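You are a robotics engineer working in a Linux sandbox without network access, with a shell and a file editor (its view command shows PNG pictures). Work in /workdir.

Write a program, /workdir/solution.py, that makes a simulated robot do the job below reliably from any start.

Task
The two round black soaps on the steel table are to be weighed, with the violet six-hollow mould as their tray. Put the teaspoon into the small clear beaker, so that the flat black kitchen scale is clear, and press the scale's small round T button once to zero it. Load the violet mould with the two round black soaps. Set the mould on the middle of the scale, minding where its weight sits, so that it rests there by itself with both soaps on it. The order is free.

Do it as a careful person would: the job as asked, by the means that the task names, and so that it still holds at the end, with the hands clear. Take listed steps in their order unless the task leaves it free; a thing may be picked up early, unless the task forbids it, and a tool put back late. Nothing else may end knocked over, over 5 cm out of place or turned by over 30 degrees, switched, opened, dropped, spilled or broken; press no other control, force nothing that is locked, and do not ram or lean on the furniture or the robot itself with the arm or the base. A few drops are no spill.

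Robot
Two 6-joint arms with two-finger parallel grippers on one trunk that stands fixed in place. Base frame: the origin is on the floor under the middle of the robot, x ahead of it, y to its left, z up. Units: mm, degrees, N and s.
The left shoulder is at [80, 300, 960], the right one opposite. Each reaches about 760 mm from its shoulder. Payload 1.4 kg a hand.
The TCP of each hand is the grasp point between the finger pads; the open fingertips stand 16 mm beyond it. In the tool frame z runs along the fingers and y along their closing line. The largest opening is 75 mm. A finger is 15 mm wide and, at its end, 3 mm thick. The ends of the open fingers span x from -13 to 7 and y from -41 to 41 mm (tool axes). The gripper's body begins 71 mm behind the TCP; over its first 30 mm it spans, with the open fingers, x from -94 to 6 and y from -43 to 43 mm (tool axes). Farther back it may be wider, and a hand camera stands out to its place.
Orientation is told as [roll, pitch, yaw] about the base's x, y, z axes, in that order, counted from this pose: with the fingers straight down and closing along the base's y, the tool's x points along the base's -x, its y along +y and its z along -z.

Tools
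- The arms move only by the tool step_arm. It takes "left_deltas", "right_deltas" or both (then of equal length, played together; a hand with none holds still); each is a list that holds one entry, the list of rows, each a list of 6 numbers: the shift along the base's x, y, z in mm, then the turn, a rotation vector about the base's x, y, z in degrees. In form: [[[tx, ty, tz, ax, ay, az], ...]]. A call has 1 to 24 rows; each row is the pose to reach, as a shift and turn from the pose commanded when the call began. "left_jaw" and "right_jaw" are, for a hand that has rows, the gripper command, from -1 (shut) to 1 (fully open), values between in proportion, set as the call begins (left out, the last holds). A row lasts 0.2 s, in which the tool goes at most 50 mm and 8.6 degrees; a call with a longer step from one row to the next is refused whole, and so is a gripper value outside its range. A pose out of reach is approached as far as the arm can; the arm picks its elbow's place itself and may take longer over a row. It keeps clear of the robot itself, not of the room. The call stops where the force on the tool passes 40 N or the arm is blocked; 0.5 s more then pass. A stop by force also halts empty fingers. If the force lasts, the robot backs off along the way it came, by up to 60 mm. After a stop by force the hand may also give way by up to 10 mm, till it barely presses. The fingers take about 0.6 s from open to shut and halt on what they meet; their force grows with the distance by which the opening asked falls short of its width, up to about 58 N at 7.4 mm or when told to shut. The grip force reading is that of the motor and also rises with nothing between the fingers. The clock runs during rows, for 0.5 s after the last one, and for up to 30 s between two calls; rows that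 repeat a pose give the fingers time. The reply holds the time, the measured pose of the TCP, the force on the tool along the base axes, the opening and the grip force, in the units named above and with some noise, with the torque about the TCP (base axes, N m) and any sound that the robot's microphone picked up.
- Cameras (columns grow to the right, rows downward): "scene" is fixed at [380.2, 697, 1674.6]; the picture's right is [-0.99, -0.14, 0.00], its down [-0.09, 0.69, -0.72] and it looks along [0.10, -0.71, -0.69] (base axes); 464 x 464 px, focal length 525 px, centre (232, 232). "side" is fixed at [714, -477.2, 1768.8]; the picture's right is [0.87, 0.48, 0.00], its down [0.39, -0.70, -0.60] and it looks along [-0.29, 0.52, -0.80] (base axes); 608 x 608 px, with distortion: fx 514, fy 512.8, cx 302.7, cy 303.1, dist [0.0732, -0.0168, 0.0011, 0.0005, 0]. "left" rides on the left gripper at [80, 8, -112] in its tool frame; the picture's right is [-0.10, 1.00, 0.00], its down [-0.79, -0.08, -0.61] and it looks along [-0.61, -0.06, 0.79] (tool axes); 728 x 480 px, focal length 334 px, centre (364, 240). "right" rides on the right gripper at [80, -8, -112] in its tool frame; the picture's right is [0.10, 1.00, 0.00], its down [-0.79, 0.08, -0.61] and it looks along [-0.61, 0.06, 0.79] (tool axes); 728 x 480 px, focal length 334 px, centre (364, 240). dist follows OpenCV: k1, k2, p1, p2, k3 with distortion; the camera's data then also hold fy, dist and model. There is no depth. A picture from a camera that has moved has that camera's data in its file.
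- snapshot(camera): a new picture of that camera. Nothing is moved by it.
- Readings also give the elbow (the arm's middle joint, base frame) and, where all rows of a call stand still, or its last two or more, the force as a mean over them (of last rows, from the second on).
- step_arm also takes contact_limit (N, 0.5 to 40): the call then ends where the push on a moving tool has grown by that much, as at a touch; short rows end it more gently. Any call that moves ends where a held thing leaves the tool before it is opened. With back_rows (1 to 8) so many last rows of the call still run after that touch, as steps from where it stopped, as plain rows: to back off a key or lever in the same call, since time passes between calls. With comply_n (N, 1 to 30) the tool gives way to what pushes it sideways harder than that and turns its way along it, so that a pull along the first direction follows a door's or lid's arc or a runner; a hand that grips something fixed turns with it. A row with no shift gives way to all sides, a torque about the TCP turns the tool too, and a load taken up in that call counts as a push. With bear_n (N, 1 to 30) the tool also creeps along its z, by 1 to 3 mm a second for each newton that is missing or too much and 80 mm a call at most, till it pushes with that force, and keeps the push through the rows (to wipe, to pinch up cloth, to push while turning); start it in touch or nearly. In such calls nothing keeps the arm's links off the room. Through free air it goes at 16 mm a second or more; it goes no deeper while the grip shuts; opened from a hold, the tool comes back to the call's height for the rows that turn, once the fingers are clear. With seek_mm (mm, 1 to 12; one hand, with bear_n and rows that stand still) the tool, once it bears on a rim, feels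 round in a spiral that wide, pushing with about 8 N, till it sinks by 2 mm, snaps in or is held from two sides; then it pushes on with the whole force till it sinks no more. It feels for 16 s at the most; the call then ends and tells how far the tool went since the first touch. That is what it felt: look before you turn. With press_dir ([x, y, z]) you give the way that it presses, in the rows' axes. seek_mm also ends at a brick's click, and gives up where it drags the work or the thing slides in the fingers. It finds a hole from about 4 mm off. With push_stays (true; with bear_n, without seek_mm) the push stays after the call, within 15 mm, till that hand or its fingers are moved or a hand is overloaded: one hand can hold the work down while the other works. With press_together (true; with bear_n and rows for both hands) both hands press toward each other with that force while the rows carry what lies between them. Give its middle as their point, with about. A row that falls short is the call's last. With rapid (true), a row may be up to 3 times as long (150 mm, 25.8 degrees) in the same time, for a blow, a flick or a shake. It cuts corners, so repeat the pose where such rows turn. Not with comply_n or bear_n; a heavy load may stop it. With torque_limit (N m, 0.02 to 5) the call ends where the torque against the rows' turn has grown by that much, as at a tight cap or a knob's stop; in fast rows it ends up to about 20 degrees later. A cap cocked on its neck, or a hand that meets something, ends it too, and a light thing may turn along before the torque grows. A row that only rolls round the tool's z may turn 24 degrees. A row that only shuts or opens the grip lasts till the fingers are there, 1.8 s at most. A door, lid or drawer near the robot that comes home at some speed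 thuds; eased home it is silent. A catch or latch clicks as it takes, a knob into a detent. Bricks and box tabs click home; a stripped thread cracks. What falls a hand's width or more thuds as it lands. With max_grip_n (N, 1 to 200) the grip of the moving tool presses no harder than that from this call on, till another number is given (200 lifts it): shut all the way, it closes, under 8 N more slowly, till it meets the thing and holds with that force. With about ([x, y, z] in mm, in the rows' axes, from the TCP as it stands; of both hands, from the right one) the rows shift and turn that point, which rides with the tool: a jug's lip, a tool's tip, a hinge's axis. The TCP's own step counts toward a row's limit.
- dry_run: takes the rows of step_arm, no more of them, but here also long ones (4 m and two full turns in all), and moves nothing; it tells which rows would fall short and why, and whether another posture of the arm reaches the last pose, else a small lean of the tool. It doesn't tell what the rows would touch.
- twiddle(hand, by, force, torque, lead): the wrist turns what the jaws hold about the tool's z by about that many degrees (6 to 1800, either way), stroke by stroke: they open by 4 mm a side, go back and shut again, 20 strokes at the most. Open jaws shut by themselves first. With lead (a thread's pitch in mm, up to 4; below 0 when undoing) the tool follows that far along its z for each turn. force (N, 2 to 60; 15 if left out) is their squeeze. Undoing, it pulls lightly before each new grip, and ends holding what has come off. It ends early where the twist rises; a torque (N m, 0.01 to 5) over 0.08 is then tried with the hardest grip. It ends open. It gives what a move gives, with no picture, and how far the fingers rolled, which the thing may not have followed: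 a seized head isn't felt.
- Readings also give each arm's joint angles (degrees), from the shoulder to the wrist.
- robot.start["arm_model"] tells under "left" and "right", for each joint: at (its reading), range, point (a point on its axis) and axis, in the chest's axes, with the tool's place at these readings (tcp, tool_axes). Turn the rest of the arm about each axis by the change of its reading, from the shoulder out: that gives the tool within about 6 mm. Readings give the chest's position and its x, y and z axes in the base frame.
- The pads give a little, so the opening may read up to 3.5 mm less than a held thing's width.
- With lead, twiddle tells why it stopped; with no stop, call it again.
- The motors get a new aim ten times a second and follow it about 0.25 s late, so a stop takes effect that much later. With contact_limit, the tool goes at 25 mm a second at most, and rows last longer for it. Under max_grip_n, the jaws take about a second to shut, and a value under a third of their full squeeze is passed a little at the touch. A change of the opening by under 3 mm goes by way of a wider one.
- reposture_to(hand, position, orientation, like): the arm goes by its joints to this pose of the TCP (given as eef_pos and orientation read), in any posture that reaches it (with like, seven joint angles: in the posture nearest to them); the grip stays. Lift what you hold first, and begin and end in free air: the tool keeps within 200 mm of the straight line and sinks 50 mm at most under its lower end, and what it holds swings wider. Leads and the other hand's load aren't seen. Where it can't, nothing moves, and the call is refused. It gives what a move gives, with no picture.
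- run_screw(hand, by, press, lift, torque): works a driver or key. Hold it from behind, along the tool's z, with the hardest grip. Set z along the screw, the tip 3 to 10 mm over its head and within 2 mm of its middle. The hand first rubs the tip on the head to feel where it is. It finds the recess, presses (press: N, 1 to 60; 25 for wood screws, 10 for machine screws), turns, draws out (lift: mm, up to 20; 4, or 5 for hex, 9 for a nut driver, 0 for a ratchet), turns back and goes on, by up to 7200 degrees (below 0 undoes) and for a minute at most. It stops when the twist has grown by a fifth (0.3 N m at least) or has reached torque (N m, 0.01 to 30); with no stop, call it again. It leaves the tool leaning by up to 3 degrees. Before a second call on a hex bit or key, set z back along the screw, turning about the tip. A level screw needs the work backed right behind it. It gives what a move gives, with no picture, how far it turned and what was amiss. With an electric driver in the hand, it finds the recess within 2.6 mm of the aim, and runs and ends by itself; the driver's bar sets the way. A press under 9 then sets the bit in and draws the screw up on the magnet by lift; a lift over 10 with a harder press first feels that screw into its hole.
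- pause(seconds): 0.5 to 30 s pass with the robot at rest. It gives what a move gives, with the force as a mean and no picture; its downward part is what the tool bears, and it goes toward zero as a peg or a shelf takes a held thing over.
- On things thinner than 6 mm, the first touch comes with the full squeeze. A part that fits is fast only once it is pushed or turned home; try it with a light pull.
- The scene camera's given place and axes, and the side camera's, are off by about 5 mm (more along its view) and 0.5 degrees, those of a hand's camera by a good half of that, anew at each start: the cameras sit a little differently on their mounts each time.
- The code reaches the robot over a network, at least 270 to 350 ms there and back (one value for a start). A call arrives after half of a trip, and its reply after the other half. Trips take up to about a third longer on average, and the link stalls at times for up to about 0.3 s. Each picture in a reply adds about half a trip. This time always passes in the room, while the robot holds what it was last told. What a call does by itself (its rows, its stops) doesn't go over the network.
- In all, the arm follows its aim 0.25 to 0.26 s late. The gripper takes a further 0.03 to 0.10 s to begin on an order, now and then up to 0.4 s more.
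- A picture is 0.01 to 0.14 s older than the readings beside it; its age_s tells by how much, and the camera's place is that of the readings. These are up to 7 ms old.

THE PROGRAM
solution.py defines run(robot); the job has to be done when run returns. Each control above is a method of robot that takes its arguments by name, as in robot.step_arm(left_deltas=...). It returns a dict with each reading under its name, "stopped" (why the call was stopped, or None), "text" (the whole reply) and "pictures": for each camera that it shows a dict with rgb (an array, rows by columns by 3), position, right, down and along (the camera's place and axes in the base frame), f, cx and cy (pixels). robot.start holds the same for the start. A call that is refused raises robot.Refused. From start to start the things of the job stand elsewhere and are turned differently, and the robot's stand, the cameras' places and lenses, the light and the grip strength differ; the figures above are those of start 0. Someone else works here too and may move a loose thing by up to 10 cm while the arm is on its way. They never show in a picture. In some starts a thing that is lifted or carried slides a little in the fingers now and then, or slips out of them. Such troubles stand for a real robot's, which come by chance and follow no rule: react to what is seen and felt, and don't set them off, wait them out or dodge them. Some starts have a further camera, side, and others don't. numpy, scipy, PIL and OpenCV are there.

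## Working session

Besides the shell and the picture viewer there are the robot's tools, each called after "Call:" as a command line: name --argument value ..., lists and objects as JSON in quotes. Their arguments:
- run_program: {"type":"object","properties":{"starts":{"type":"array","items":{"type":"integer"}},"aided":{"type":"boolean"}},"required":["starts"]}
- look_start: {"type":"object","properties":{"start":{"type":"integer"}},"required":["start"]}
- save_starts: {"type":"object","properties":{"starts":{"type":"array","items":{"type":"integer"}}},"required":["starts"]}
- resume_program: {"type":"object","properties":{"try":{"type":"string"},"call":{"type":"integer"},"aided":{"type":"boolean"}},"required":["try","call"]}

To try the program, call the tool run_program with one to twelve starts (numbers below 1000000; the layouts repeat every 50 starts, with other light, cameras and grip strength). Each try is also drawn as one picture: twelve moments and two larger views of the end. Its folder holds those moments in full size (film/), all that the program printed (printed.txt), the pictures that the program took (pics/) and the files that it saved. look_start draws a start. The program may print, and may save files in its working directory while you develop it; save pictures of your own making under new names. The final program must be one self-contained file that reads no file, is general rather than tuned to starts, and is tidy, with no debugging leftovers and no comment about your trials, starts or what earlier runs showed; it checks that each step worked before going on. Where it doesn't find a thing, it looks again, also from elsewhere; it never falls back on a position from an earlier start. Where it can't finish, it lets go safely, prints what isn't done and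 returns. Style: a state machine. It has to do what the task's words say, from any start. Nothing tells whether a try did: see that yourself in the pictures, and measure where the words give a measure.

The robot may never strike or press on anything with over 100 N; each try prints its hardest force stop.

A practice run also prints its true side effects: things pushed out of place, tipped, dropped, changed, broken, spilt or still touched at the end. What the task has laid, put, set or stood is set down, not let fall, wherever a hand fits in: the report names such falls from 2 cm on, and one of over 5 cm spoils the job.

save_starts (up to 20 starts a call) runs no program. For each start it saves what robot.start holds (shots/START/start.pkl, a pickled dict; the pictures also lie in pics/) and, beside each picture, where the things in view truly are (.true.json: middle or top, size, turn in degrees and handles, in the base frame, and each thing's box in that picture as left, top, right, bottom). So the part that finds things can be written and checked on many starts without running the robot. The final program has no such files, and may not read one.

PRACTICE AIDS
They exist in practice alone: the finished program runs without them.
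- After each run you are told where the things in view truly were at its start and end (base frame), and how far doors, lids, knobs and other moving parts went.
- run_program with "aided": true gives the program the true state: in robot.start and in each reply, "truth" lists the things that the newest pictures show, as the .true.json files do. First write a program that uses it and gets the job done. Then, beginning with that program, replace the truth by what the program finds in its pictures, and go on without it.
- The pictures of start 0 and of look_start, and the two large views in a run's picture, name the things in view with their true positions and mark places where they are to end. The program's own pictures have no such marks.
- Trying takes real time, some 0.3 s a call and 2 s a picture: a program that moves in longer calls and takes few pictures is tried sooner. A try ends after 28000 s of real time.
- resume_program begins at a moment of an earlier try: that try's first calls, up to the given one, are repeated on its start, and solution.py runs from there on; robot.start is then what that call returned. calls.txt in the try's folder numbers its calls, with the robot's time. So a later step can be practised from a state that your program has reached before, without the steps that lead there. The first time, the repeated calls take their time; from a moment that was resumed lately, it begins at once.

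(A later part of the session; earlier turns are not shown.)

```bash
cd /workdir; sed -n 1,32p src/b_view.py; cat src/c_room.py src/d_things.py
```

```text
# ---------------------------------------------------------------- pictures

FINGER_OUTER = np.array([[7.1, 19.6, -44.5], [7.1, 13.3, -29.5], [7.1, 6.9, -14.5], [7.1, 5.0, -4.5],
                         [7.1, 3.3, 5.5], [7.1, 2.0, 12.5]])
FINGER_INNER = np.array([[-32.0, 0, -21.5], [-24.4, 0, -9.5], [-18.1, 0, 0.5], [-11.0, 0, 8.5], [-6.5, 0, 13.5]])
FINGER_REST = np.array([[7.1, 0, 16], [-6, 0, 16], [7.1, 0, -60], [7.1, 27, -58], [-60, 0, -40]])


def finger_points(points, width, side):
    return (points + [0, width / 2, 0]) * [1, side, 1]


class Edges:
    """Points on a thing's edges. Across each, a feature of the picture falls along the normal
    (a step) or peaks (a ridge). The real edge may lie off them by slack."""

    def __init__(self, points, tangents, normals, feature, ridge=False, weight=1.0, slack=0.0):
        self.points, self.tangents, self.normals = points, unit(tangents), normals
        self.feature, self.ridge, self.weight, self.slack = feature, ridge, weight, slack

    @classmethod
    def chain(cls, corners, normal, feature, step=4.0, **options):
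        """Along a polyline; without a normal, the feature falls to the right of a level line."""
        corners = np.asarray(corners, float)
        along = np.r_[0, np.cumsum(np.linalg.norm(np.diff(corners, axis=0), axis=1))]
        count = max(int(along[-1] / step), 2)
        at = (np.arange(count) + 0.5) * along[-1] / count
        place = lambda s: np.stack([np.interp(s, along, corners[:, k]) for k in range(3)], 1)
        tangents = unit(place(at + step / 4) - place(at - step / 4))
        normals = np.cross(tangents, Z) if normal is None else np.tile(normal, (count, 1))


# ---------------------------------------------------------------- keeping clear

#         half length, half width, corner radius, height
SIZES = {"scale": (110, 85, 20, 18), "mould": (86, 125.5, 12, 30), "beaker": (37, 37, 37, 95),
         "soap": (32.5, 32.5, 32.5, 24), "spoon": (70, 14, 14, 14), "filled beaker": (58, 58, 58, 135)}


def gap_to(size, points, wall=np.inf):
    """Signed distance from points, in a thing's frame, to the upright prism that holds it, or to its wall."""
    half_x, half_y, radius, height = size
    dx, dy = np.abs(points[..., 0]) - half_x + radius, np.abs(points[..., 1]) - half_y + radius
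    aside = np.hypot(np.maximum(dx, 0), np.maximum(dy, 0)) + np.minimum(np.maximum(dx, dy), 0) - radius
    aside, above = np.maximum(aside, -aside - wall), points[..., 2] - height
    return np.hypot(np.maximum(aside, 0), np.maximum(above, 0)) + np.minimum(np.maximum(aside, above), 0)


def beads(first, last, count):
    """A row of balls, each given as x, y, z, radius."""
    return np.linspace(first, last, count)


def fingertip_balls(width):
    return np.array([[x, side * (width / 2 + 1.5), z, 1.5] for side in (-1, 1)
                     for x, z in ((5.5, 14.5), (-5, 14.5), (5.5, 2), (-15, 2))])


def hand_balls(width):
    """The hand behind its fingertips, with its camera and wrist."""
    half = width / 2
    side = np.vstack([beads([4, half + 3, -10, 3], [-2, half + 13, -52, 10], 4),
                      beads([-21, half + 3, -10, 3], [-30, half + 5, -22, 4], 2),
                      beads([-45, half + 6, -34, 6], [-84, half + 8, -56, 10], 3),
                      beads([-14, 28, -78, 22], [-74, 28, -78, 22], 3)])
    return np.vstack([side, side * [1, -1, 1, 1], beads([-44, 0, -115, 45], [-44, 0, -175, 48], 2),
                      beads([25, 0, -102, 9], [62, 0, -112, 9], 3), beads([88, -6, -118, 15], [88, 6, -118, 15], 2)])


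class Room:
    """The table and the things on it, each a frame and a kind."""

    def __init__(self, table, solids):
        self.table, self.solids = table, [(inverse(frame), kind) for frame, kind in solids]

    def distance(self, points):
        least = points[..., 2] - self.table
        for into, kind in self.solids:
            wall = 4 if kind == "beaker" else np.inf
            least = np.minimum(least, gap_to(SIZES[kind], points @ into[:3, :3].T + into[:3, 3], wall))
        return least

    def gap(self, T, balls):
        """Least distance to anything from balls that ride on the poses T."""
        return (self.distance(apply(T, balls[:, :3])) - balls[:, 3]).min(-1)


def moved_balls(T, balls):
    return np.c_[apply(T, balls[:, :3]), balls[:, 3]]


def combinations(*choices):
    return [column.ravel() for column in np.meshgrid(*choices, indexing="ij")]


def whole_hand(width):
    return np.vstack([fingertip_balls(width), hand_balls(width)])


def joint_line(arm, first, last, speed):
    """Joint readings after first up to last, at about so many mm a row."""
    poses = arm.chain.tool(np.linspace(first, last, 9))
    longest = max(length(twist_between(a, b)) for a, b in zip(poses, poses[1:]))
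    return np.linspace(first, last, int(8 * longest / speed) + 2)[1:]


def route(arm, goal, room, balls, speed):
    """The joint readings along the shortest way to a true pose that keeps well clear."""
    def stops(T):
        return [[]] + [[arm.chain.within(arm.joints_for(arm.raised(T, by)), 2.5)] for by in (30, 60, 110, 180)]

    end, best = arm.chain.within(arm.joints_for(goal), 1.5), (-np.inf, None)
    for first, second in product(stops(arm.true_pose()), stops(goal)):
        corners = [arm.q, *first, *second, end]
        path = np.vstack([joint_line(arm, a, b, speed) for a, b in zip(corners, corners[1:])])
        gaps = room.gap(arm.true_pose(np.vstack([arm.q, path])), balls)
        steps = np.arange(len(gaps))
        wanted = np.minimum(28, np.minimum(gaps[0] + 8 * steps, gaps[-1] + 8 * steps[::-1]))
        merit = (gaps - wanted).min() - 0.15 * len(path)
        if merit > best[0]:
            best = merit, path
    return best[1]


def strain(arm, room, balls, *poses):
    """For each set of hand poses: 0 if all are easy, more near a joint's end or a thing, inf if one can't be."""
    margin = np.min([arm.margin(T) for T in poses], 0)
    gap, near = np.zeros(margin.shape), margin > 2
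    gap[near] = np.min([room.gap(T[near], balls) for T in poses], 0)
    return np.where(gap > 2, np.maximum(8 - margin, 0) + np.maximum(10 - gap, 0), np.inf)


def viewpoint(arm, point, room, balls, swing, distance):
    """A hand pose whose camera has the point in the clear part of its picture, from about swing to the side."""
    turned, tilt, away = combinations(np.arange(-60, 61, 15), np.arange(0, 46, 5), distance + np.arange(-40, 281, 40))
    R = hand_turn(heading(point - arm.chain.base) + turned, tilt)
    T = pinch(point, R, [80, 0, -112] + away[:, None] * unit(np.array([-0.35, 0, 1])))
    cost = np.abs(turned - swing) * 0.6 + np.abs(tilt - 12) + np.abs(away - distance) * 0.15
    cost += 50 * np.maximum(5 - arm.margin(T), 0) + 10 * np.maximum(35 - room.gap(T, balls), 0)
    return T[cost.argmin()]


# ---------------------------------------------------------------- what the things look like
# Each outline is in the thing's frame and depends on where the eye is in that frame.

HOLLOWS = [(x, y) for x in (-40.5, 40.5) for y in (-79, 0, 79)]
MOULD_EDGES = [Edges.chain(rounded_box([0, 0, 30], 86, 125.5, 12), None, "violet", 6)] + [
    Edges.chain(ring([x, y, 30], 33)[::-1], None, "violet", 7) for x, y in HOLLOWS]
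SCALE_RIM = Edges.chain(rounded_box([0, 0, 18], 110, 85, 20), None, "black", 5, slack=0.4)
SCALE_DISPLAY = Edges.chain(rounded_box([-86.5, 0, 18], 12.5, 31, 1), None, "green", 3, weight=2.0)
BEAKER_EDGES = [Edges.chain(ring([0, 0, z], r), None, "dark", 3.5, ridge=True, slack=0.8)
                for r, z in ((34.8, 95), (24, 0.5))]

#                         along, half width, height
SPOON_SHAPE = np.array([[-69, 3.0, 3], [-65, 4.6, 3], [-55, 4.8, 3], [-40, 4.3, 3.5], [-30, 3.9, 5], [0, 2.8, 10],
                        [18, 2.5, 13], [25, 4, 11], [32, 11, 10], [40, 14, 9.5], [48, 14.5, 9], [58, 12.5, 8],
                        [66, 7.5, 7], [70, 2, 7]])
SPOON_RIM = np.vstack([SPOON_SHAPE * [1, -1, 1], SPOON_SHAPE[::-1]])
SPOON_BOWL = Edges.chain(SPOON_RIM[SPOON_RIM[:, 0] > 20], None, "light", 3, slack=0.6)
SPOON_SPINE = Edges.chain(SPOON_SHAPE[1:8] * [1, 0, 1], None, "light", 3, ridge=True, weight=2.0)


def facing(edges, eye):
    """Above 0 where the side under an edge is turned to the eye."""
    return (unit((eye - edges.points) * [1, 1, 0]) * edges.normals).sum(1)


def mould_outline(eye):
    return MOULD_EDGES


def scale_outline(eye):
    return [SCALE_RIM.only(((eye - SCALE_RIM.points) * SCALE_RIM.normals).sum(1) < 10), SCALE_DISPLAY]


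def beaker_outline(eye):
    return BEAKER_EDGES


def soap_outline(eye):
    """The far top edge and the flanks; on the near side the soap merges with its mirror image."""
    toward = heading(eye)
    aside = np.degrees(np.arccos(32.3 / max(np.hypot(*eye[:2]), 33)))
    outline = [Edges.chain(ring([0, 0, 21], 31.7, toward + aside, toward + 360 - aside), None, "black", 2.5, slack=1.2)]
    for angle in (toward - aside, toward + aside):
        out = spin(2, angle) @ X
        outline.append(Edges.chain([32.3 * out + 2 * Z, 32.3 * out + 20 * Z], out, "black", 3, slack=0.6))
    return outline


def spoon_outline(eye):
    if np.linalg.norm(eye) < 450:
        return [Edges.chain(SPOON_RIM, None, "light", 3, slack=0.6 + 1.5 * (1 - unit(eye)[2]) ** 2)]
    return [SPOON_BOWL, SPOON_SPINE]


Kind = namedtuple("Kind", "outline yaws cell score share mark", defaults=[None])
KINDS = {"mould": Kind(mould_outline, np.arange(-90, 90, 3), 3.0, 0.35, 0.5),
         "scale": Kind(scale_outline, np.arange(-180, 180, 4), 3.0, 0.45, 0.55),
         "beaker": Kind(beaker_outline, [0], 1.5, 0.33, 0.45),
         "soap": Kind(soap_outline, [0], 2.0, 0.55, 0.6, ("orange", 21, 22)),
         "spoon": Kind(spoon_outline, np.arange(-180, 180, 4), 1.5, 0.5, 0.45)}
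SOAPS = ("soap 1", "soap 2")
THINGS = ("mould", "scale", *SOAPS, "beaker", "spoon")
PAN = np.array([18.0, 0, 18])
BUTTON = np.array([-86.0, -55, 21])


def kind_of(name):
    return name.split()[0]


def footprint(kind):
    """Points round and under a thing's foot, in its frame."""
    half_x, half_y, radius, _ = SIZES[kind]
    rim = Edges.chain(rounded_box([0, 0, 0], half_x, half_y, radius), None, None, 10).points
    return np.vstack([rim * share for share in (1, 0.8, 0.6, 0.4, 0.2)])


def body_balls(name):
    """Points round the foot and the top of a thing, in its frame."""
    half_x, half_y, radius, height = SIZES[kind_of(name)]
    foot = Edges.chain(rounded_box([0, 0, 0], half_x, half_y, radius), None, None, 16).points
    return np.pad(np.vstack([foot, foot + height * Z]), ((0, 0), (0, 1)))
```

```bash
cd /workdir; cat src/e_world.py src/f_plans.py
```

```text
# ---------------------------------------------------------------- the world as it is believed to be

TABLE = 900.0
WORK_AREA = (np.array([590.0, 20, TABLE]), (220, 540))
Hold = namedtuple("Hold", "name frame origin")


class World:
    """Both arms, the cameras and the things whose places are known."""

    def __init__(self, robot):
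        self.robot, self.belief = robot, Belief()
        self.belief.set("table", TABLE, [2.0])
        self.arms = {hand: Arm(robot, self.belief, hand) for hand in HANDS}
        self.fixed = {camera: None for camera in robot.start["pictures"] if camera not in HANDS}
        self.known, self.fallen, self.spoon_in_beaker = set(), set(), False
        for hand, arm in self.arms.items():
            View(hand, robot.start["pictures"][hand], self.belief, arm).fit_fingers()

    def place(self, name):
        return place_of(self.belief, name)

    def height(self, name):
        return self.belief.get(name)[3]

    def put(self, name, T, sigma=4.0):
        """Believe a thing to rest at about this place and heading, level or propped up on another."""
        yaw, kind = heading(T[:3, 0]), kind_of(name)
        foot = footprint(kind) @ spin(2, yaw).T
        ground = self.ground(T[:3, 3] + foot, name)
        rests = np.tile([ground[0], 0, 0], (5, 1))
        if np.ptp(ground) > 0:
            planes = np.c_[np.ones(len(foot)), np.radians(foot[:, :2])]
            middles = 0.2 * np.array([0 * X, X, -X, Y, -Y]) * SIZES[kind][:3] @ spin(2, yaw).T
            rests = np.array([linprog([1, *np.radians(middle[:2])], -planes, -ground, bounds=(None, None)).x
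                              for middle in middles])
        doubt = 0.5 * np.ptp(rests, axis=0) + 0.3 * np.abs(rests[0, 1:]).max() + [0.4, 0.01, 0.01]
        turned = sigma if len(KINDS[kind].yaws) > 1 else 0.01
        self.belief.set(name, [*T[:2, 3], yaw, *rests[0]], [sigma, sigma, turned, *doubt])
        self.known.add(name)

    def over(self, name, points):
        """How far outside a thing's footprint the points lie; below 0 inside."""
        return gap_to(SIZES[kind_of(name)], apply(inverse(self.place(name)), points) * [1, 1, 0] - 999 * Z)

    def ground(self, points, name):
        """The height over the table at which a thing would rest at these points."""
        height = np.zeros(np.shape(points)[:-1])
        for support in {"scale": (), "beaker": (), "mould": ("scale",)}.get(name, ("scale", "mould")):
            if support in self.known:
                top = self.height(support) + SIZES[support][3]
                height = np.where(self.over(support, points) < 0, top, height)
        return height

    def room(self, *skip):
        """What a hand has to keep clear of. Till the tall beaker is found, it may stand anywhere."""
        solids = [(self.place(name), "filled beaker" if name == "beaker" and self.spoon_in_beaker else kind_of(name))
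                  for name in sorted(self.known - set(skip))]
        unseen = "beaker" not in self.known and "beaker" not in skip and not any(a.held for a in self.arms.values())
        return Room(self.belief.get("table")[0] + (SIZES["beaker"][3] if unseen else 0), solids)

    def picture(self, camera):
        """A new picture, with the robot and what it holds masked out."""
        view = View(camera, self.robot.snapshot(camera=camera)["pictures"][camera], self.belief, self.arms.get(camera))
        for arm in self.arms.values():
            if arm is view.arm:
                view.hide_fingers()
            else:
                joints = np.c_[arm.chain.skeleton(arm.q), [55, 55, 45, 45]]
                links = [beads(a, b, 8) for a, b in zip(joints, joints[1:])]
                view.hide_balls(np.vstack(links + [moved_balls(arm.true_pose(), whole_hand(arm.width))]))
            if arm.held:
                view.hide(view.project(apply(arm.true_pose() @ arm.held.frame, body_balls(arm.held.name)[:, :3])))
        return view

    def track(self, view, name, **options):
        """Whether a thing shows where it is believed to be. If so, the belief learns from it."""
        frame, eye = self.place(name), view.camera()[:3, 3]
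        in_front, outline = self.room(name, "beaker", "spoon"), []
        for edges in KINDS[kind_of(name)].outline(apply(inverse(frame), eye)):
            points = apply(frame, edges.points)
            rays = points[:, None] + unit(eye - points)[:, None] * np.arange(6, 200, 8)[:, None]
            outline.append(edges.only(in_front.distance(rays).min(1) > 0))
        if view.fit_thing(name, outline, needed=KINDS[kind_of(name)].share, **options):
            return True
        return self.on_mould(name) and self.covered(view, name, frame[None, :3, 3])[0] > 0.85

    def on_mould(self, name):
        return name in SOAPS and "mould" in self.known and self.over("mould", self.place(name)[:3, 3]) < -22

    def covered(self, view, name, spots):
        """How much of the mould's violet is hidden where a soap would hide it at each of these spots."""
        mould, eye = self.place("mould"), view.camera()[:3, 3]
        points = spots[:, None] + np.vstack([ring(10 * Z, radius)[:-1:8] for radius in (9, 20)])
        rays = points - eye
        behind = eye + rays * ((apply(mould, 30 * Z) - eye) @ mould[:3, 2] / (rays @ mould[:3, 2]))[..., None]
        pixels = view.project(points)
        usable = view.sees(pixels) & (self.over("mould", behind) < -3)
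        for other in self.known & set(SOAPS) - {name}:
            middle = self.place(other)[:3, 3] + 12 * Z
            usable &= np.linalg.norm(np.cross(unit(rays), middle - eye), axis=-1) > 38
        black = usable & (view.sample(view.feature("violet"), pixels) < 1.1)
        return black.sum(1) / np.maximum(usable.sum(1), 12)

    def search_hollows(self, view, name):
        """Look for a soap that has sunk askew into the mould."""
        spots = apply(self.place("mould"), np.stack(combinations(np.arange(-60, 61, 4), np.arange(-100, 101, 4), 30), 1))
        shares = self.covered(view, name, spots)
        if shares.max() > 0.9:
            near = np.linalg.norm(spots - spots[shares.argmax()], axis=1) < 40
            self.put(name, pose(spots[near & (shares > 0.9)].mean(0)))
        return name in self.known

    def allowed(self, name, points, height):
        """Whether a thing can stand at these points, this high over the table."""
        free = np.abs(self.ground(points, name) - height) < 3
        props = {"scale" if name == "mould" else "mould"} if name in self.fallen else set()
        for other in self.known - {name, "spoon"} - props:
            if -3 < height - self.height(other) < SIZES[kind_of(other)][3] - 3:
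                free &= self.over(other, points) > min(SIZES[kind_of(name)][:2]) - 14
        return free

    def candidates(self, view, name, centre, reach):
        """The best matches of a thing in a picture, each as (score, pose).

        The area is searched in tiles, over each of which the line of sight changes little."""
        kind, found = KINDS[kind_of(name)], []
        if name in self.fallen:
            kind = kind._replace(mark=None)
        tiles = np.ceil(np.multiply(reach, 3.5) / np.linalg.norm(view.camera()[:3, 3] - centre)).astype(int)
        half = np.divide(reach, tiles)
        sample = np.stack(combinations(*np.linspace(-half, half, 12).T, [0]), 1)
        for index in np.ndindex(*tiles):
            middle = np.r_[centre[:2] + (2 * np.array(index) + 1 - tiles) * half, TABLE]
            for height in np.unique(self.ground(middle + sample, name).round()):
                grid, scores = view.scores(kind, middle + height * Z, half + 4)
                best = np.where(self.allowed(name, grid, height), scores.max(0), -1)
                i, j = np.unravel_index(best.argmax(), best.shape)
                found.append((best[i, j], pose(grid[i, j], spin(2, kind.yaws[scores[:, i, j].argmax()]))))
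        return sorted(found, key=lambda match: -match[0])

    def search(self, view, name, centre, reach):
        """Look for a thing anew in a part of the picture."""
        self.known.discard(name)
        for score, T in self.candidates(view, name, centre, reach)[:3]:
            if score > KINDS[kind_of(name)].score:
                self.put(name, T, 10.0)
                if self.track(view, name, reach=10 if view.arm else 5):
                    return True
                self.known.discard(name)
        return name in SOAPS and name in self.fallen and "mould" in self.known and self.search_hollows(view, name)

    def overview(self, fresh=True):
        """The pictures of the fixed cameras."""
        if fresh:
            self.fixed = {camera: self.picture(camera) for camera in self.fixed}
        return list(self.fixed.values())

    def spot(self, name):
        """Whether a fixed camera shows a thing, where it was or elsewhere."""
        views = self.overview()
        if name in self.known and any([self.track(view, name) for view in views]):
            return True
        return any(self.search(view, name, *WORK_AREA) for view in views)

    def check(self, view):
        """The known things that a picture shows in their places."""
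        return {name for name in THINGS if name in self.known and self.track(view, name)}

    def look(self, camera):
        view = self.picture(camera)
        return view, self.check(view)


# ---------------------------------------------------------------- plans
# A grip is the hand's pose in the frame of the thing that it takes.

Handling = namedtuple("Handling", "opening squeeze widths near weight")
HANDLING = {"spoon": Handling(22, 15, (0.6, 11), 10, 0.25), "soap": Handling(75, 30, (58, 68), 27, 0.9),
            "mould": Handling(56, 200, (12, 27), 27, 1.2), "beaker": Handling(26, 15, (0.5, 9), 25, 0.8)}
HOVER = 50


def grounded(grips, width):
    """The grips at the height at which fingers that are this far apart touch the ground."""
    lowest = apply(grips, fingertip_balls(width)[:, :3])[..., 2].min(1) - 1.5
    return shifted(grips, -lowest[:, None] * Z)


def spoon_holds():
    """Ways to hold the spoon, what each costs in firmness, and how low the spoon lies there (0 to 1).

    Fingers that lean to the side or close askew hardly catch the handle's low end."""
    along, flip, pitch, lean = combinations([-5, -20, -30, -40], [0, 180], np.linspace(-20, 55, 11), [-20, -10, 0, 10, 20])
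    holds = grounded(pinch(along[:, None] * X, spin(0, lean) @ hand_turn(flip, pitch), [0, 0, 12]), 9)
    low = np.interp(along, [-40, -30, -20, -5], [1, 0.35, 0.1, 0])
    costs = 2 * low + 2 * (along > -10) + (1 + 2 * low) * (lean / 7) ** 2 + (np.maximum(pitch - 35, 0) / 6) ** 2
    return holds, costs, low


def rolled(hold):
    """The spoon is bent: once it has rolled onto its edge in leaning fingers, its bowl swings aside and up."""
    lean = np.degrees(np.arctan(hold.frame[1, 2] / hold.frame[1, 1]))
    if abs(lean) < 5:
        raise Setback("the spoon has rolled in the fingers")
    pivot = apply(inverse(hold.frame), 12 * Z)
    swing = pinch(pivot, spin(2, -11 * np.sign(lean)) @ spin(1, -6), pivot)
    return hold._replace(frame=hold.frame @ swing, origin=hold.origin @ swing)


def spoon_drops(beaker, holds):
    """For each hold: hand poses with the spoon, bowl down, over the beaker and in it, and what each costs."""
    toward, lean, roll = combinations(np.arange(0, 360, 45), [0, 10, 20], np.arange(0, 360, 15))
    toward, lean, roll = (v[(lean > 0) | (toward == 0)] for v in (toward, lean, roll))
    R = spin(2, toward) @ spin(1, 90 - lean) @ spin(0, roll)
    inside = pinch(beaker + (7 + 40 * np.cos(np.radians(lean)))[:, None] * Z, R, [30, 0, 8]) @ holds[:, None]
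    short_by = np.maximum(apply(holds, 12 * Z)[:, 0] + 40, 0) * 0.45
    above = pinch(beaker + 142 * Z, R, [48, 0, 8]) @ holds[:, None]
    return above, shifted(inside, short_by[:, None, None] * Z), (lean / 10) ** 2


def insertions(world, arm, holds):
    above, inside, cost = spoon_drops(world.place("beaker")[:3, 3], holds)
    return above, inside, cost + strain(arm, world.room("spoon"), whole_hand(26), above, inside)


def plan_insertion(world, arm):
    """The poses of the hand that holds the spoon: over the beaker, and with the spoon standing in it."""
    above, inside, costs = (each[0] for each in insertions(world, arm, inverse(arm.held.frame)[None]))
    if not np.isfinite(costs.min()):
        raise Setback("the beaker is out of reach with this grip")
    return above[costs.argmin()], inside[costs.argmin()]


def relay_spots(world):
    """Poses in which the spoon may be laid down on the scale, clear of its edges and its button."""
    x, y, yaw = combinations(np.arange(-60, 61, 30), np.arange(-50, 51, 25), np.arange(0, 360, 15))
    spots = pose(np.c_[x, y, 0 * x + 18], spin(2, yaw))
    spine = apply(spots, np.linspace([-66, 0, 0], [58, 0, 0], 7))
    safe = (gap_to(SIZES["scale"], spine - 999 * Z) < -8) & (np.linalg.norm(spine - BUTTON, axis=-1) > 32)
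    return world.place("scale") @ spots[safe.all(1)]


def plan_spoon(world, failed):
    """The arm, its grip and opening, how it then holds the spoon, and where it lays it down again.

    The last is None if that hold gets it into the beaker. Fingers that close askew turn the spoon.
    Grips like those that have failed are less welcome."""
    holds, firmness, low = spoon_holds()
    arms, room, spots = list(world.arms.values()), world.room("spoon"), relay_spots(world)

    def strains(poses, width):
        return np.stack([strain(arm, room, hand_balls(width), poses, shifted(poses, 25 * Z)) for arm in arms], -2)

    finish = np.full((len(arms), len(holds)), np.inf)
    finish[:, low > 0] = [insertions(world, arm, holds[low > 0])[2].min(1) for arm in arms]
    onward, on_spots = finish, strains(spots[:, None] @ holds, 24)
    for _ in range(3):
        relaid = 12 + on_spots + (on_spots + firmness + onward).min((1, 2))[:, None, None]
        onward = np.minimum(finish, relaid.min(0))
    best = (np.inf,)
    for skew in (0, -15, 15, -30, 30, -45, 45):
        opening = HANDLING["spoon"].opening + 0.5 * abs(skew)
        grips = pose(R=spin(2, skew)) @ grounded(holds, opening - 13)
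        costs = strains(world.place("spoon") @ grips, opening) + firmness + (1 + 12 * low) * (skew / 13) ** 2
        costs += relaid.min(0) if skew else onward
        tips = apply(inverse(world.place("scale")) @ world.place("spoon") @ grips, fingertip_balls(opening)[:, :3])
        costs += 2 * np.maximum(16 - np.linalg.norm(tips - BUTTON, axis=-1).min(1), 0)
        for grip in failed:
            costs += 5 * (np.abs(grips - grip)[:, :3, :3].max((1, 2)) < 0.12)
        a, g = np.unravel_index(costs.argmin(), costs.shape)
        if costs[a, g] < best[0]:
            spot = None if not skew and finish[a, g] <= onward[a, g] else spots[relaid[:, a, g].argmin()]
            best = costs[a, g], arms[a], grips[g], opening, holds[g], spot
    if not np.isfinite(best[0]):
        raise Setback("no hand can get the spoon into the beaker from where it lies")
    return best[1:]


def soap_spot(world, name):
    """Where on the mould a soap goes: on its middle rib, beside the other one and in balance with it."""
    mould = world.place("mould") @ facing_robot(world.place("mould"))
    other = SOAPS[1 - SOAPS.index(name)]
    there = apply(inverse(mould), world.place(other)[:3, 3])
    if not world.on_mould(other):
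        there = np.array([10, np.copysign(39.5, there[1]), 30])
    spots = np.linspace([10, -79, 30], [10, 79, 30], 17)
    crowding = np.maximum(77 - np.linalg.norm((spots - there)[:, :2], axis=1), 0)
    off_crossing = np.abs(np.abs(spots[:, 1]) - 39.5)
    return apply(mould, spots[(10 * crowding + 0.4 * np.abs(spots[:, 1] + there[1]) + off_crossing).argmin()])


def plan_soap(world, name, spot):
    """The arm, its grip and the soap's pose on the spot."""
    turned, tilt = np.meshgrid(np.arange(-75, 76, 5), np.arange(15, 61, 5))
    room, frame, best = world.room(name), world.place(name), (np.inf,)
    for arm in world.arms.values():
        ends = [pinch(16.5 * Z, hand_turn(heading(point - arm.chain.base) + turned, tilt), [-2, 0, 8])
                for point in (frame[:3, 3], spot)]
        ends = [frame @ pose(R=spin(2, -heading(frame[:3, 0]))) @ ends[0], shifted(ends[1], spot)]
        take, leave = (strain(arm, room, whole_hand(75), T, shifted(T, HOVER * Z)) + np.abs(turned) / 30 for T in ends)
        costs = take.min(1) + leave.min(1) + np.abs(tilt[:, 0] - 28) / 8
        k = costs.argmin()
        if costs[k] < best[0]:
            grip = inverse(frame) @ ends[0][k, take[k].argmin()]
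            best = costs[k], arm, grip, ends[1][k, leave[k].argmin()] @ inverse(grip)
    if not np.isfinite(best[0]):
        raise Setback(f"no hand can bring {name} to the mould")
    return best[1:]


def facing_robot(mould):
    """The turn of the mould's frame, none or half, after which its x points away from the robot."""
    return pose(R=spin(2, 0 if mould[0, 0] > 0 else 180))


def plan_mould(world, beaker_stays=True):
    """The arm, its grip on a wall between two hollows and the mould's pose on the pan."""
    mould, scale = world.place("mould"), world.place("scale")
    wall, tilt = combinations([-39.5, 39.5], np.arange(40, 61, 5))
    grips = facing_robot(mould) @ pose(np.c_[0 * wall - 46.5, wall, 0 * wall + 25], hand_turn(0, tilt))
    aside, yaw = combinations(np.arange(0, -31, -3), np.arange(0, 51, 5))
    goals = scale @ pose(PAN + np.c_[0 * aside - 2, aside, 0 * aside], spin(2, yaw)) @ facing_robot(mould)
    cost = np.abs(aside) * 0.7 + np.abs(yaw - 10) / 10 + np.abs(tilt - 48)[:, None] / 5
    crowding = 12 + SIZES["beaker"][0] - np.array([
        gap_to(SIZES["mould"], apply(inverse(goal), world.place("beaker")[:3, 3]) - 999 * Z) for goal in goals])
    cost = cost + np.maximum(crowding, 0) * (1.5 if beaker_stays else 0.2) + 99 * (crowding > 12) * beaker_stays
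    room, best = world.room("mould", "spoon", *([] if beaker_stays else ["beaker", *SOAPS])), (np.inf,)
    take, leave, balls = mould @ grips, goals @ grips[:, None], whole_hand(56)
    for arm in world.arms.values():
        costs = cost + strain(arm, room, balls, take, shifted(take, HOVER * Z))[:, None]
        costs += strain(arm, room, balls, leave, shifted(leave, 25 * Z))
        g, k = np.unravel_index(costs.argmin(), costs.shape)
        if costs[g, k] < best[0]:
            best = costs[g, k], arm, grips[g], goals[k], crowding[k]
    if not np.isfinite(best[0]):
        raise Setback("no hand can bring the mould to the scale")
    return best[1:]


def plan_beaker(world, goal):
    """The arm and its grip on the rim with which the beaker can be set at the goal."""
    side, turned, tilt = combinations([-1, 1], np.arange(-60, 61, 10), np.arange(10, 46, 5))
    frame, best = world.place("beaker"), (np.inf,)
    for arm in world.arms.values():
        toward = heading(frame[:3, 3] - arm.chain.base) - heading(frame[:3, 0]) + turned
        grips = pinch(spin(2, toward) @ Y * 33.5 * side[:, None] + 84 * Z, hand_turn(toward, tilt), [-2, 0, 8])
        costs = np.abs(turned) / 30 + tilt / 8 + strain(
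            arm, world.room("beaker"), whole_hand(26), frame @ grips, shifted(frame @ grips, HOVER * Z), goal @ grips)
        if costs.min() < best[0]:
            best = costs.min(), arm, grips[costs.argmin()]
    if not np.isfinite(best[0]):
        raise Setback("no hand can shift the beaker")
    return best[1:]


def plan_button(world):
    """The arm, and the pose in the scale's frame in which its shut fingertips touch the T button."""
    turned, tilt = combinations(np.arange(-45, 46, 15), np.arange(10, 51, 5))
    scale, best = world.place("scale"), (np.inf,)
    for arm in world.arms.values():
        toward = heading(apply(scale, BUTTON) - arm.chain.base) - heading(scale[:3, 0]) + turned
        touches = pinch(BUTTON, hand_turn(toward, tilt), [5, 0, 16])
        T = scale @ touches
        costs = np.abs(turned) / 30 + tilt / 5 + strain(arm, world.room(), hand_balls(0), T, shifted(T, HOVER * Z))
        if costs.min() < best[0]:
            best = costs.min(), arm, touches[costs.argmin()]
    if not np.isfinite(best[0]):
        raise Setback("no hand reaches the T button")
    return best[1:]
```

```bash
cd /workdir; cat src/g_job.py; cat dev/debug.py
```

```text
# ---------------------------------------------------------------- moving, looking, taking and setting down

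class Worker:
    """The skills that the job is made of."""

    def __init__(self, robot):
        self.world = World(robot)
        self.arms = list(self.world.arms.values())

    def other(self, arm):
        return self.arms[1 - self.arms.index(arm)]

    def balls(self, arm, width=0.0):
        balls = whole_hand(max(arm.width, width))
        return np.vstack([balls, moved_balls(arm.held.frame, body_balls(arm.held.name))]) if arm.held else balls

    def travel(self, arm, goal, opening=75):
        jaw = {} if arm.held else {"jaw": opening}
        arm.go(route(arm, goal, self.world.room(), self.balls(arm, *jaw.values()), 25 if arm.held else 38), **jaw)
        self.check_hold(arm)

    def lift_off(self, arm):
        T = arm.true_pose()
        arm.go(arm.joints_for(np.array([arm.raised(T, height) for height in (12, 24, 36, HOVER)])))

    def park(self, arm):
        if not arm.parked:
            side = np.sign(arm.chain.base[1])
            self.travel(arm, pose([290, 340 * side, TABLE + 160], hand_turn(10 * side, 12)))
            arm.parked = True

    def turn_to(self, arm, point, swing, distance):
        self.travel(arm, viewpoint(arm, point, self.world.room(), self.balls(arm, 75), swing, distance))

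    def calibrate(self, arm):
        """Learn from a picture of the mould where this hand truly is."""
        world = self.world
        for swing in (0, 25, -25):
            self.park(self.other(arm))
            mould = world.place("mould")[:3, 3]
            self.turn_to(arm, mould + [0, 0.2 * (arm.chain.base[1] - mould[1]), 20], swing, 300)
            view = world.picture(arm.hand)
            if world.spot("mould") and world.track(view, "mould", coarse=True):
                return
        raise Setback(f"the {arm.hand} hand does not see the mould")

    def lookouts(self, name):
        """Where to look for a thing: where it was, where the fixed cameras suggest, then all over the table."""
        world, places = self.world, []
        if name in world.belief.part or name == "spoon":
            last = world.place(name if name in world.belief.part else "scale")[:3, 3]
            yield from ((last, 0), (last, -25 * np.sign(last[1])))
        for view in world.overview(fresh=name in world.belief.part):
            places += world.candidates(view, name, *WORK_AREA)[:1]
        yield from ((T[:3, 3], 0) for _, T in sorted(places, key=lambda match: -match[0]))
        yield from ((np.array([x, y, TABLE]), 0) for y in (380, 220, 60, -100, -260, -420) for x in (480, 640))

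    def find(self, name):
        """Look at a thing from close by."""
        world = self.world
        for point, swing in self.lookouts(name):
            arm = min(self.arms, key=lambda arm: np.linalg.norm(point - arm.chain.base))
            self.park(self.other(arm))
            self.turn_to(arm, point + SIZES[kind_of(name)][3] / 2 * Z, swing, 290)
            world.known -= {name} & {"spoon"}
            view, seen = world.look(arm.hand)
            if name in seen or world.search(view, name, point, (170, 170)):
                return view
        raise Setback(f"the {name} is not to be seen")

    def refresh(self, *names):
        """Make sure that these things are still where they were."""
        seen = set().union(*(self.world.check(view) for view in self.world.overview()))
        for name in names:
            if name not in seen:
                self.find(name)

    def confirm(self, arm, name):
        """Make sure with the hand's camera that a thing is where it was, give or take a nudge."""
        view, seen = self.world.look(arm.hand)
        if name not in seen:
            self.world.belief.loosen(name, [5, 5, 4 * (name not in SOAPS)])
            if not self.world.track(view, name, reach=24):
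                raise Setback(f"the {name} is not where it was", name)

    def check_hold(self, arm):
        if arm.held:
            name = arm.held.name
            narrowest, widest = HANDLING[kind_of(name)].widths
            if not narrowest <= arm.width <= widest:
                raise Setback(f"the {name} is not held well ({arm.width:.1f} mm)", name)

    def take(self, arm, name, grip, opening=None, hold=None):
        """Come over a thing, make sure of its place, go down and shut the fingers."""
        world, how = self.world, HANDLING[kind_of(name)]
        self.travel(arm, arm.raised(world.place(name) @ grip, HOVER), opening or how.opening)
        self.confirm(arm, name)
        if arm.margin(world.place(name) @ grip) < -1:
            raise Setback(f"the {name} lies out of reach for this grip")
        close = max(how.near, 60 - (grip @ arm.mount)[2, 3])
        arm.settle(arm.raised(world.place(name) @ grip, close), within=2.5)
        self.confirm(arm, name)
        goal = world.place(name) @ grip
        arm.settle(world.place(name) @ shifted(grip, how.near * Z))
        if name == "spoon":
            for depth in (2, 6):
                arm.move(shifted(goal, -depth * Z), 5, touching=True)
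        else:
            arm.move(goal, 8)
            arm.move(goal, 8, touching=True)
        miss = twist_between(arm.true_pose(), goal)
        if abs(miss[2]) > (9 if name == "spoon" else 6):
            raise Setback(f"the fingers do not get down round the {name}", name)
        arm.set_jaw(0, max_grip_n=how.squeeze)
        hold = grip if hold is None else hold
        hold = nudged(hold, np.r_[0, 0, -miss[2] * (name != "spoon"), 0, 0, 0])
        arm.held = Hold(name, inverse(hold), goal @ inverse(hold))
        world.known.discard(name)
        self.check_hold(arm)
        arm.load = (how.weight, arm.held.frame[:3, 3])

    def carry(self, arm, goal, clearance, checked=True):
        """Bring the held thing over the goal, level and no higher than it has to be."""
        begin, end, room = arm.true_pose(), goal @ inverse(arm.held.frame), self.world.room()
        begin = pose(begin[:3, 3], (arm.held.origin @ inverse(arm.held.frame))[:3, :3])
        way = twist_between(begin, end) * [1, 1, 0, 1, 1, 1]
        line = np.array([nudged(begin, way * share) for share in np.linspace(0, 1, 25)])
        for lift in max(end[2, 3] - begin[2, 3], 0) + np.arange(1, 140, 4):
            if room.gap(shifted(line, (lift + 2) * Z), self.balls(arm)).min() > 0:
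                break
        for T, speed in ((line[0], 8), (line[-1], 11)):
            arm.move(shifted(T, (lift + clearance) * Z), speed)
            if checked:
                self.check_hold(arm)

    def set_down(self, arm, goal):
        """Lower the held thing till it stands at the goal, let go and lift the hand off."""
        name, target = arm.held.name, goal @ inverse(arm.held.frame)
        arm.move(shifted(target, max(arm.true_pose()[2, 3] - target[2, 3], 12) * Z), 8)
        arm.move(shifted(target, -1 * Z), 4, touching=True)
        arm.load = NO_LOAD
        arm.move(shifted(target, -2 * Z), 4, touching=True)
        self.let_go(arm, HANDLING[kind_of(name)].opening)
        self.world.put(name, goal)
        self.lift_off(arm)

    def put_back(self, arm):
        """Set the held thing down where it was taken. False if it has fallen out of the fingers."""
        name, frame, origin = arm.held
        strayed = length(twist_between(arm.true_pose() @ frame, origin))
        if "left the tool" in str(arm.reply["stopped"]) or arm.width < 0.3:
            self.let_go(arm, HANDLING[kind_of(name)].opening)
            self.world.put(name, arm.true_pose() @ frame, 12.0)
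            self.world.fallen.add(name)
            return False
        if strayed > 40:
            if name == "spoon":
                arm.go(route(arm, arm.raised(origin @ inverse(frame), 20), self.world.room(), self.balls(arm), 20))
            else:
                self.carry(arm, origin, 15, checked=False)
        self.set_down(arm, origin)
        return True

    def let_go(self, arm, opening):
        arm.held, arm.load = None, NO_LOAD
        arm.set_jaw(opening)


# ---------------------------------------------------------------- the job

class Job(Worker):
    """The state machine. A state does one step, checks it and gives the next state."""

    def __init__(self, robot):
        super().__init__(robot)
        self.surveyed = self.zeroed = False
        self.shifts, self.tried_grips, self.setback = 0, [], None

    def rise(self):
        for arm in self.arms:
            arm.move(pose(arm.reading[:3, 3] * [1, 1, 0] + (TABLE + 125) * Z, hand_turn(0, 12)), 30)
        return self.survey

    def survey(self):
        world = self.world
        for arm in self.arms:
            self.park(arm)
        if not world.spot("mould"):
            self.find("mould")
        for arm, names in zip(self.arms, (("scale", "beaker", "spoon"), SOAPS)):
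            self.calibrate(arm)
            for name in names:
                self.find(name)
        for arm in self.arms:
            self.park(arm)
        world.overview()
        self.surveyed = True
        return self.choose

    def loose_soaps(self):
        return [name for name in SOAPS if not self.world.on_mould(name)]

    def off_middle(self):
        world = self.world
        return np.linalg.norm(apply(inverse(world.place("scale")), world.place("mould")[:3, 3])[:2] - PAN[:2])

    def choose(self):
        if not self.surveyed:
            return self.survey
        if not self.world.spoon_in_beaker:
            return self.make_room
        if not self.zeroed:
            return self.zero_scale
        if self.loose_soaps():
            return self.load_soap
        return self.set_mould if self.off_middle() > 12 else self.inspect

    def make_room(self):
        """A beaker that stands where the mould will overhang the scale is set a little aside."""
        world = self.world
        goal, crowding = plan_mould(world, beaker_stays=False)[2:]
        if crowding < 8 or self.shifts:
            return self.clear_scale
        goal = shifted(world.place("beaker"), world.place("scale")[:3, 1] * min(crowding + 4, 38))
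        arm, grip = plan_beaker(world, goal)
        self.park(self.other(arm))
        self.take(arm, "beaker", grip)
        self.shifts += 1
        self.carry(arm, goal, 10)
        self.set_down(arm, goal)
        self.find("beaker")
        return self.clear_scale

    def clear_scale(self):
        """Take the spoon, and either turn it on the scale for a better grip or bring it to the beaker."""
        world = self.world
        arm, grip, opening, hold, spot = plan_spoon(world, self.tried_grips)
        self.tried_grips.append(grip)
        self.park(self.other(arm))
        self.take(arm, "spoon", grip, opening, hold)
        arm.move(arm.raised(arm.true_pose(), 25), 10)
        self.check_hold(arm)
        if spot is None:
            if arm.width < 4.3:
                arm.held = rolled(arm.held)
            return self.insert_spoon
        self.travel(arm, shifted(spot @ hold, 25 * Z))
        world.look(arm.hand)
        self.set_down(arm, spot)
        self.tried_grips.pop()
        self.find("spoon")
        return self.clear_scale

    def insert_spoon(self):
        world = self.world
        arm = next(arm for arm in self.arms if arm.held)
        above, inside = plan_insertion(world, arm)
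        self.travel(arm, above)
        if not any(world.track(view, "beaker") for view in world.overview()):
            was = world.place("beaker")
            self.find("beaker")
            if length(twist_between(was, world.place("beaker")) * [1, 1, 1, 0, 0, 0]) > 8:
                return self.insert_spoon
            self.park(self.other(arm))
            above, inside = plan_insertion(world, arm)
            self.travel(arm, above)
        arm.settle(above, 10, within=2.5)
        self.check_hold(arm)
        arm.move(inside, 12)
        arm.move(inside, 12, touching=True)
        self.check_hold(arm)
        self.let_go(arm, 32)
        world.spoon_in_beaker = True
        arm.go(arm.joints_for(shifted(inside, [[0, 0, 8], [0, 0, 16], *np.linspace(18 * Z, 28 * Z - 55 * inside[:3, 2], 5)])))
        self.park(arm)
        world.overview()
        self.find("beaker")
        return self.choose

    def zero_scale(self):
        world = self.world
        self.refresh("scale", "beaker")
        arm, touch = plan_button(world)
        self.park(self.other(arm))
        self.travel(arm, arm.raised(world.place("scale") @ touch, HOVER), 40)
        self.confirm(arm, "scale")
        arm.settle(shifted(world.place("scale") @ touch, 20 * Z), within=2.5)
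        self.confirm(arm, "scale")
        arm.set_jaw(0, max_grip_n=15)
        touch = world.place("scale") @ touch
        clicks = arm.clicks
        arm.settle(shifted(touch, 11 * Z))
        for depth in (11, 18):
            if arm.clicks == clicks:
                arm.move(shifted(touch, -depth * Z), 6, touching=True)
        self.zeroed = arm.clicks > clicks
        self.lift_off(arm)
        world.belief.loosen("scale", [2, 2, 1])
        if not self.zeroed:
            raise Setback("the T button did not click", "scale")
        return self.choose

    def load_soap(self):
        world = self.world
        self.refresh("mould", *SOAPS)
        loose = self.loose_soaps()
        if not loose:
            return self.choose
        name = max(loose, key=lambda name: world.place(name)[0, 3])
        arm, grip, goal = plan_soap(world, name, soap_spot(world, name))
        on_mould = inverse(world.place("mould")) @ goal
        self.park(self.other(arm))
        self.take(arm, name, grip)
        self.carry(arm, goal, 18)
        self.confirm(arm, "mould")
        self.set_down(arm, world.place("mould") @ on_mould)
        world.belief.loosen("mould", [1.5, 1.5, 1])
        self.confirm(arm, name)
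        return self.choose

    def set_mould(self):
        world = self.world
        self.refresh(*THINGS[:-1])
        if self.loose_soaps():
            return self.choose
        arm, grip, goal, _ = plan_mould(world)
        on_scale = inverse(world.place("scale")) @ goal
        self.park(self.other(arm))
        self.take(arm, "mould", grip)
        riders = {name: inverse(arm.held.origin) @ world.place(name) for name in SOAPS}
        world.known -= set(SOAPS)
        weights = [HANDLING["mould"].weight] + [HANDLING["soap"].weight] * 2
        middle = np.average([10 * Z] + [T[:3, 3] + 12 * Z for T in riders.values()], 0, weights)
        arm.load = (sum(weights), apply(arm.held.frame, middle))
        self.carry(arm, goal, 26)
        self.refresh()
        goal = world.place("scale") @ on_scale
        self.set_down(arm, goal)
        for name, T in riders.items():
            world.put(name, goal @ T)
        return self.inspect

    def inspect(self):
        world = self.world
        world.belief.loosen("scale", [2, 2, 1])
        for name in ("mould", "scale", *SOAPS, "beaker"):
            self.find(name)
        for arm in self.arms:
            self.park(arm)
        step = self.choose()
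        return None if step == self.inspect else step

    def recover(self):
        """Put back what is held, draw the hands back and look again at what is in doubt."""
        doubted = list(getattr(self.setback, "doubted", ()))
        for arm in self.arms:
            if arm.held:
                doubted.append(arm.held.name)
                if not self.put_back(arm):
                    doubted = ["mould", "scale", *SOAPS, *doubted]
            if arm.true_pose()[2, 3] < TABLE + 90:
                self.lift_off(arm)
        for arm in self.arms:
            self.park(arm)
        self.refresh()
        for name in THINGS:
            if name in doubted:
                self.find(name)
        return self.choose

    def run(self):
        state, tries = self.rise, Counter()
        while state and tries[state.__name__] < 12:
            tries[state.__name__] += state != self.choose
            try:
                state = state()
            except (Setback, self.world.robot.Refused) as setback:
                print(f"{state.__name__}: {setback}")
                state, self.setback = self.recover, setback
        print("done" if state is None else "not done")


def run(robot):
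    Job(robot).run()


# ===== development harness
import pickle, traceback, time as _time
np.set_printoptions(precision=1,suppress=True,linewidth=200)
_L=open('log.txt','w'); _S={'n':0,'t':0,'truth':{},'call':0}
def _log(*a): print(f"{_S['t']:6.1f} c{_S['call']}",*a,file=_L,flush=True)
SPY=True
_TN={'spoon':'teaspoon'}
def _truth(name,near):
    c=[t for t in _S['truth'].get(_TN.get(name,kind_of(name)),[]) if 'centre' in t]
    return min(c,key=lambda t:np.linalg.norm(np.array(t['centre'])-near)) if c else None
class _R:
    def __init__(s,r): s.r=r; s.start=r.start; s.Refused=r.Refused
    def snapshot(s,camera):
        r=s.r.snapshot(camera=camera); _S['n']+=1; _S['call']+=1; _S['truth']={}
        for t in r.get('truth',[]): _S['truth'].setdefault(t['name'].split()[-1],[]).append(t)
        return r
    def step_arm(s,**k):
        r=s.r.step_arm(**k); _S['t']=r['t']; _S['call']+=1
        x=[l for l in r['text'].split('\n') if any(w in l for w in('heard','reach','short'))]
        if x or r['stopped']: _log('   !!',r['stopped'],x)
        return r
def _wrap(cls,name,after=None,before=None):
    f=getattr(cls,name)
    def g(s,*a,**k):
        if before: before(s,*a,**k)
        r=f(s,*a,**k)
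        if after: after(s,r,*a,**k)
        return r
    g.__name__=name; setattr(cls,name,g)
for _n in [n for n,f in vars(Job).items() if callable(f) and n not in('__init__','run','choose','loose_soaps','off_middle','undone')]:
    _wrap(Job,_n,before=lambda s,*a,_n=_n,**k:_log('=====',_n,getattr(s,'setback','') if _n=='recover' else ''))
for _n in ('find','take','carry','set_down','calibrate'):
    _wrap(Worker,_n,before=lambda s,*a,_n=_n,**k:_log(' --',_n,*[x.hand if isinstance(x,Arm) else x for x in a if isinstance(x,(str,Arm))]))
def _moved(s,r,path,**k):
    T=s.true_pose(); m=twist_between(s.chain.tool(path[-1]),s.reading)
    _log(f'   {s.hand[0]} {len(path)}r',T[:3,3].round(),f'tilt {np.degrees(np.arccos(-T[2,2])):.0f} miss',m[:3],f'{np.linalg.norm(m[3:]):.1f} w {s.width} F {np.linalg.norm(s.force):.0f} mg {s.chain.margin(path).min():.0f}','T' if k.get('touching') else '',*([np.round(x,1) for x in(path[-1]-s.q,s.lag)] if abs(m[:3]).max()>9 else []))
_wrap(Arm,'follow',_moved)
def _spy(s,r,*a,**k):
    if s.held and 'truth' in s.robot.start:
        s.robot.snapshot(camera='side'); T=s.true_pose()@s.held.frame; c=apply(T,[0,0,SIZES[kind_of(s.held.name)][3]/2]); t=_truth(s.held.name,c)
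        if t: _log('      held',s.held.name,'in hand off',(np.array(t['centre'])-c)@T[:3,:3],'yaw',t.get('yaw'),round(heading(T[:3,0])),'tilt',t.get('tilt'),round(np.degrees(np.arccos(T[2,2]))),'w',s.width)
if SPY: _wrap(Arm,"step",_spy)
_wrap(Arm,'set_jaw',lambda s,r,w,**k:_log(f'   {s.hand[0]} jaw {w} -> {s.width}'))
def _pic(w,v,camera):
    v.n=_S['n']; _log(f'  pic {v.n} {camera}')
    pickle.dump(dict(camera=camera,cam=v.camera(),rgb=cv2.imencode('.jpg',v.rgb.astype(np.uint8),[1,95])[1],free=cv2.imencode('.png',v.free)[1],focal=v.focal,centre=v.centre,distortion=v.distortion,truth=_S['truth'],
        places={n:w.place(n) for n in THINGS if n in w.belief.part},known=set(w.known),arms={h:(a.true_pose(),a.width,a.held and tuple(a.held)) for h,a in w.arms.items()}),open(f'v{v.n:03d}.pkl','wb'))
_wrap(World,'picture',_pic)
def _tr(w,r,v,name,**k):
    if not hasattr(v,'last'): return
    o,c,found,seen,miss=v.last; del v.last
    if seen.sum()<12: return
    P=w.place(name); t=_truth(name,P[:3,3]); e=''
    if t: e=f"err {P[:2,3]-t['centre'][:2]}"+(f" {wrap(heading(P[:3,0])-t['yaw'],360 if name=='spoon' else 90):.0f}" if name in('spoon','mould','scale') else '')
    _log(f"      {'ok ' if r else 'NO '}{name} {found.sum()}/{seen.sum()}={found.sum()/seen.sum():.2f} s{v.surprise:.0f} {e}")
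_wrap(World,'track',_tr)
_wrap(World,'candidates',lambda w,r,v,name,*a:_log('      cand',name,[(round(float(s),2),T[:3,3].round().tolist()) for s,T in r[:3]]))
_ps=plan_spoon
def plan_spoon(w,*a):
    r=_ps(w,*a); G=spoon_holds()[0]; k=np.abs(G-r[3]).sum((1,2)).argmin(); c=combinations([-5, -20, -30, -40], [0, 180], np.linspace(-20, 55, 11), np.arange(-20, 21, 10))
    _log('   PLAN along,flip,pitch,lean',[int(x[k]) for x in c],'skew',round(twist_between(r[3],r[1])[5]),'relay' if r[4] is not None else ''); return r
def run(robot):
    try: Job(_R(robot)).run()
    except Exception: _log(traceback.format_exc()); print(traceback.format_exc()[-700:])
    _log('end')
```

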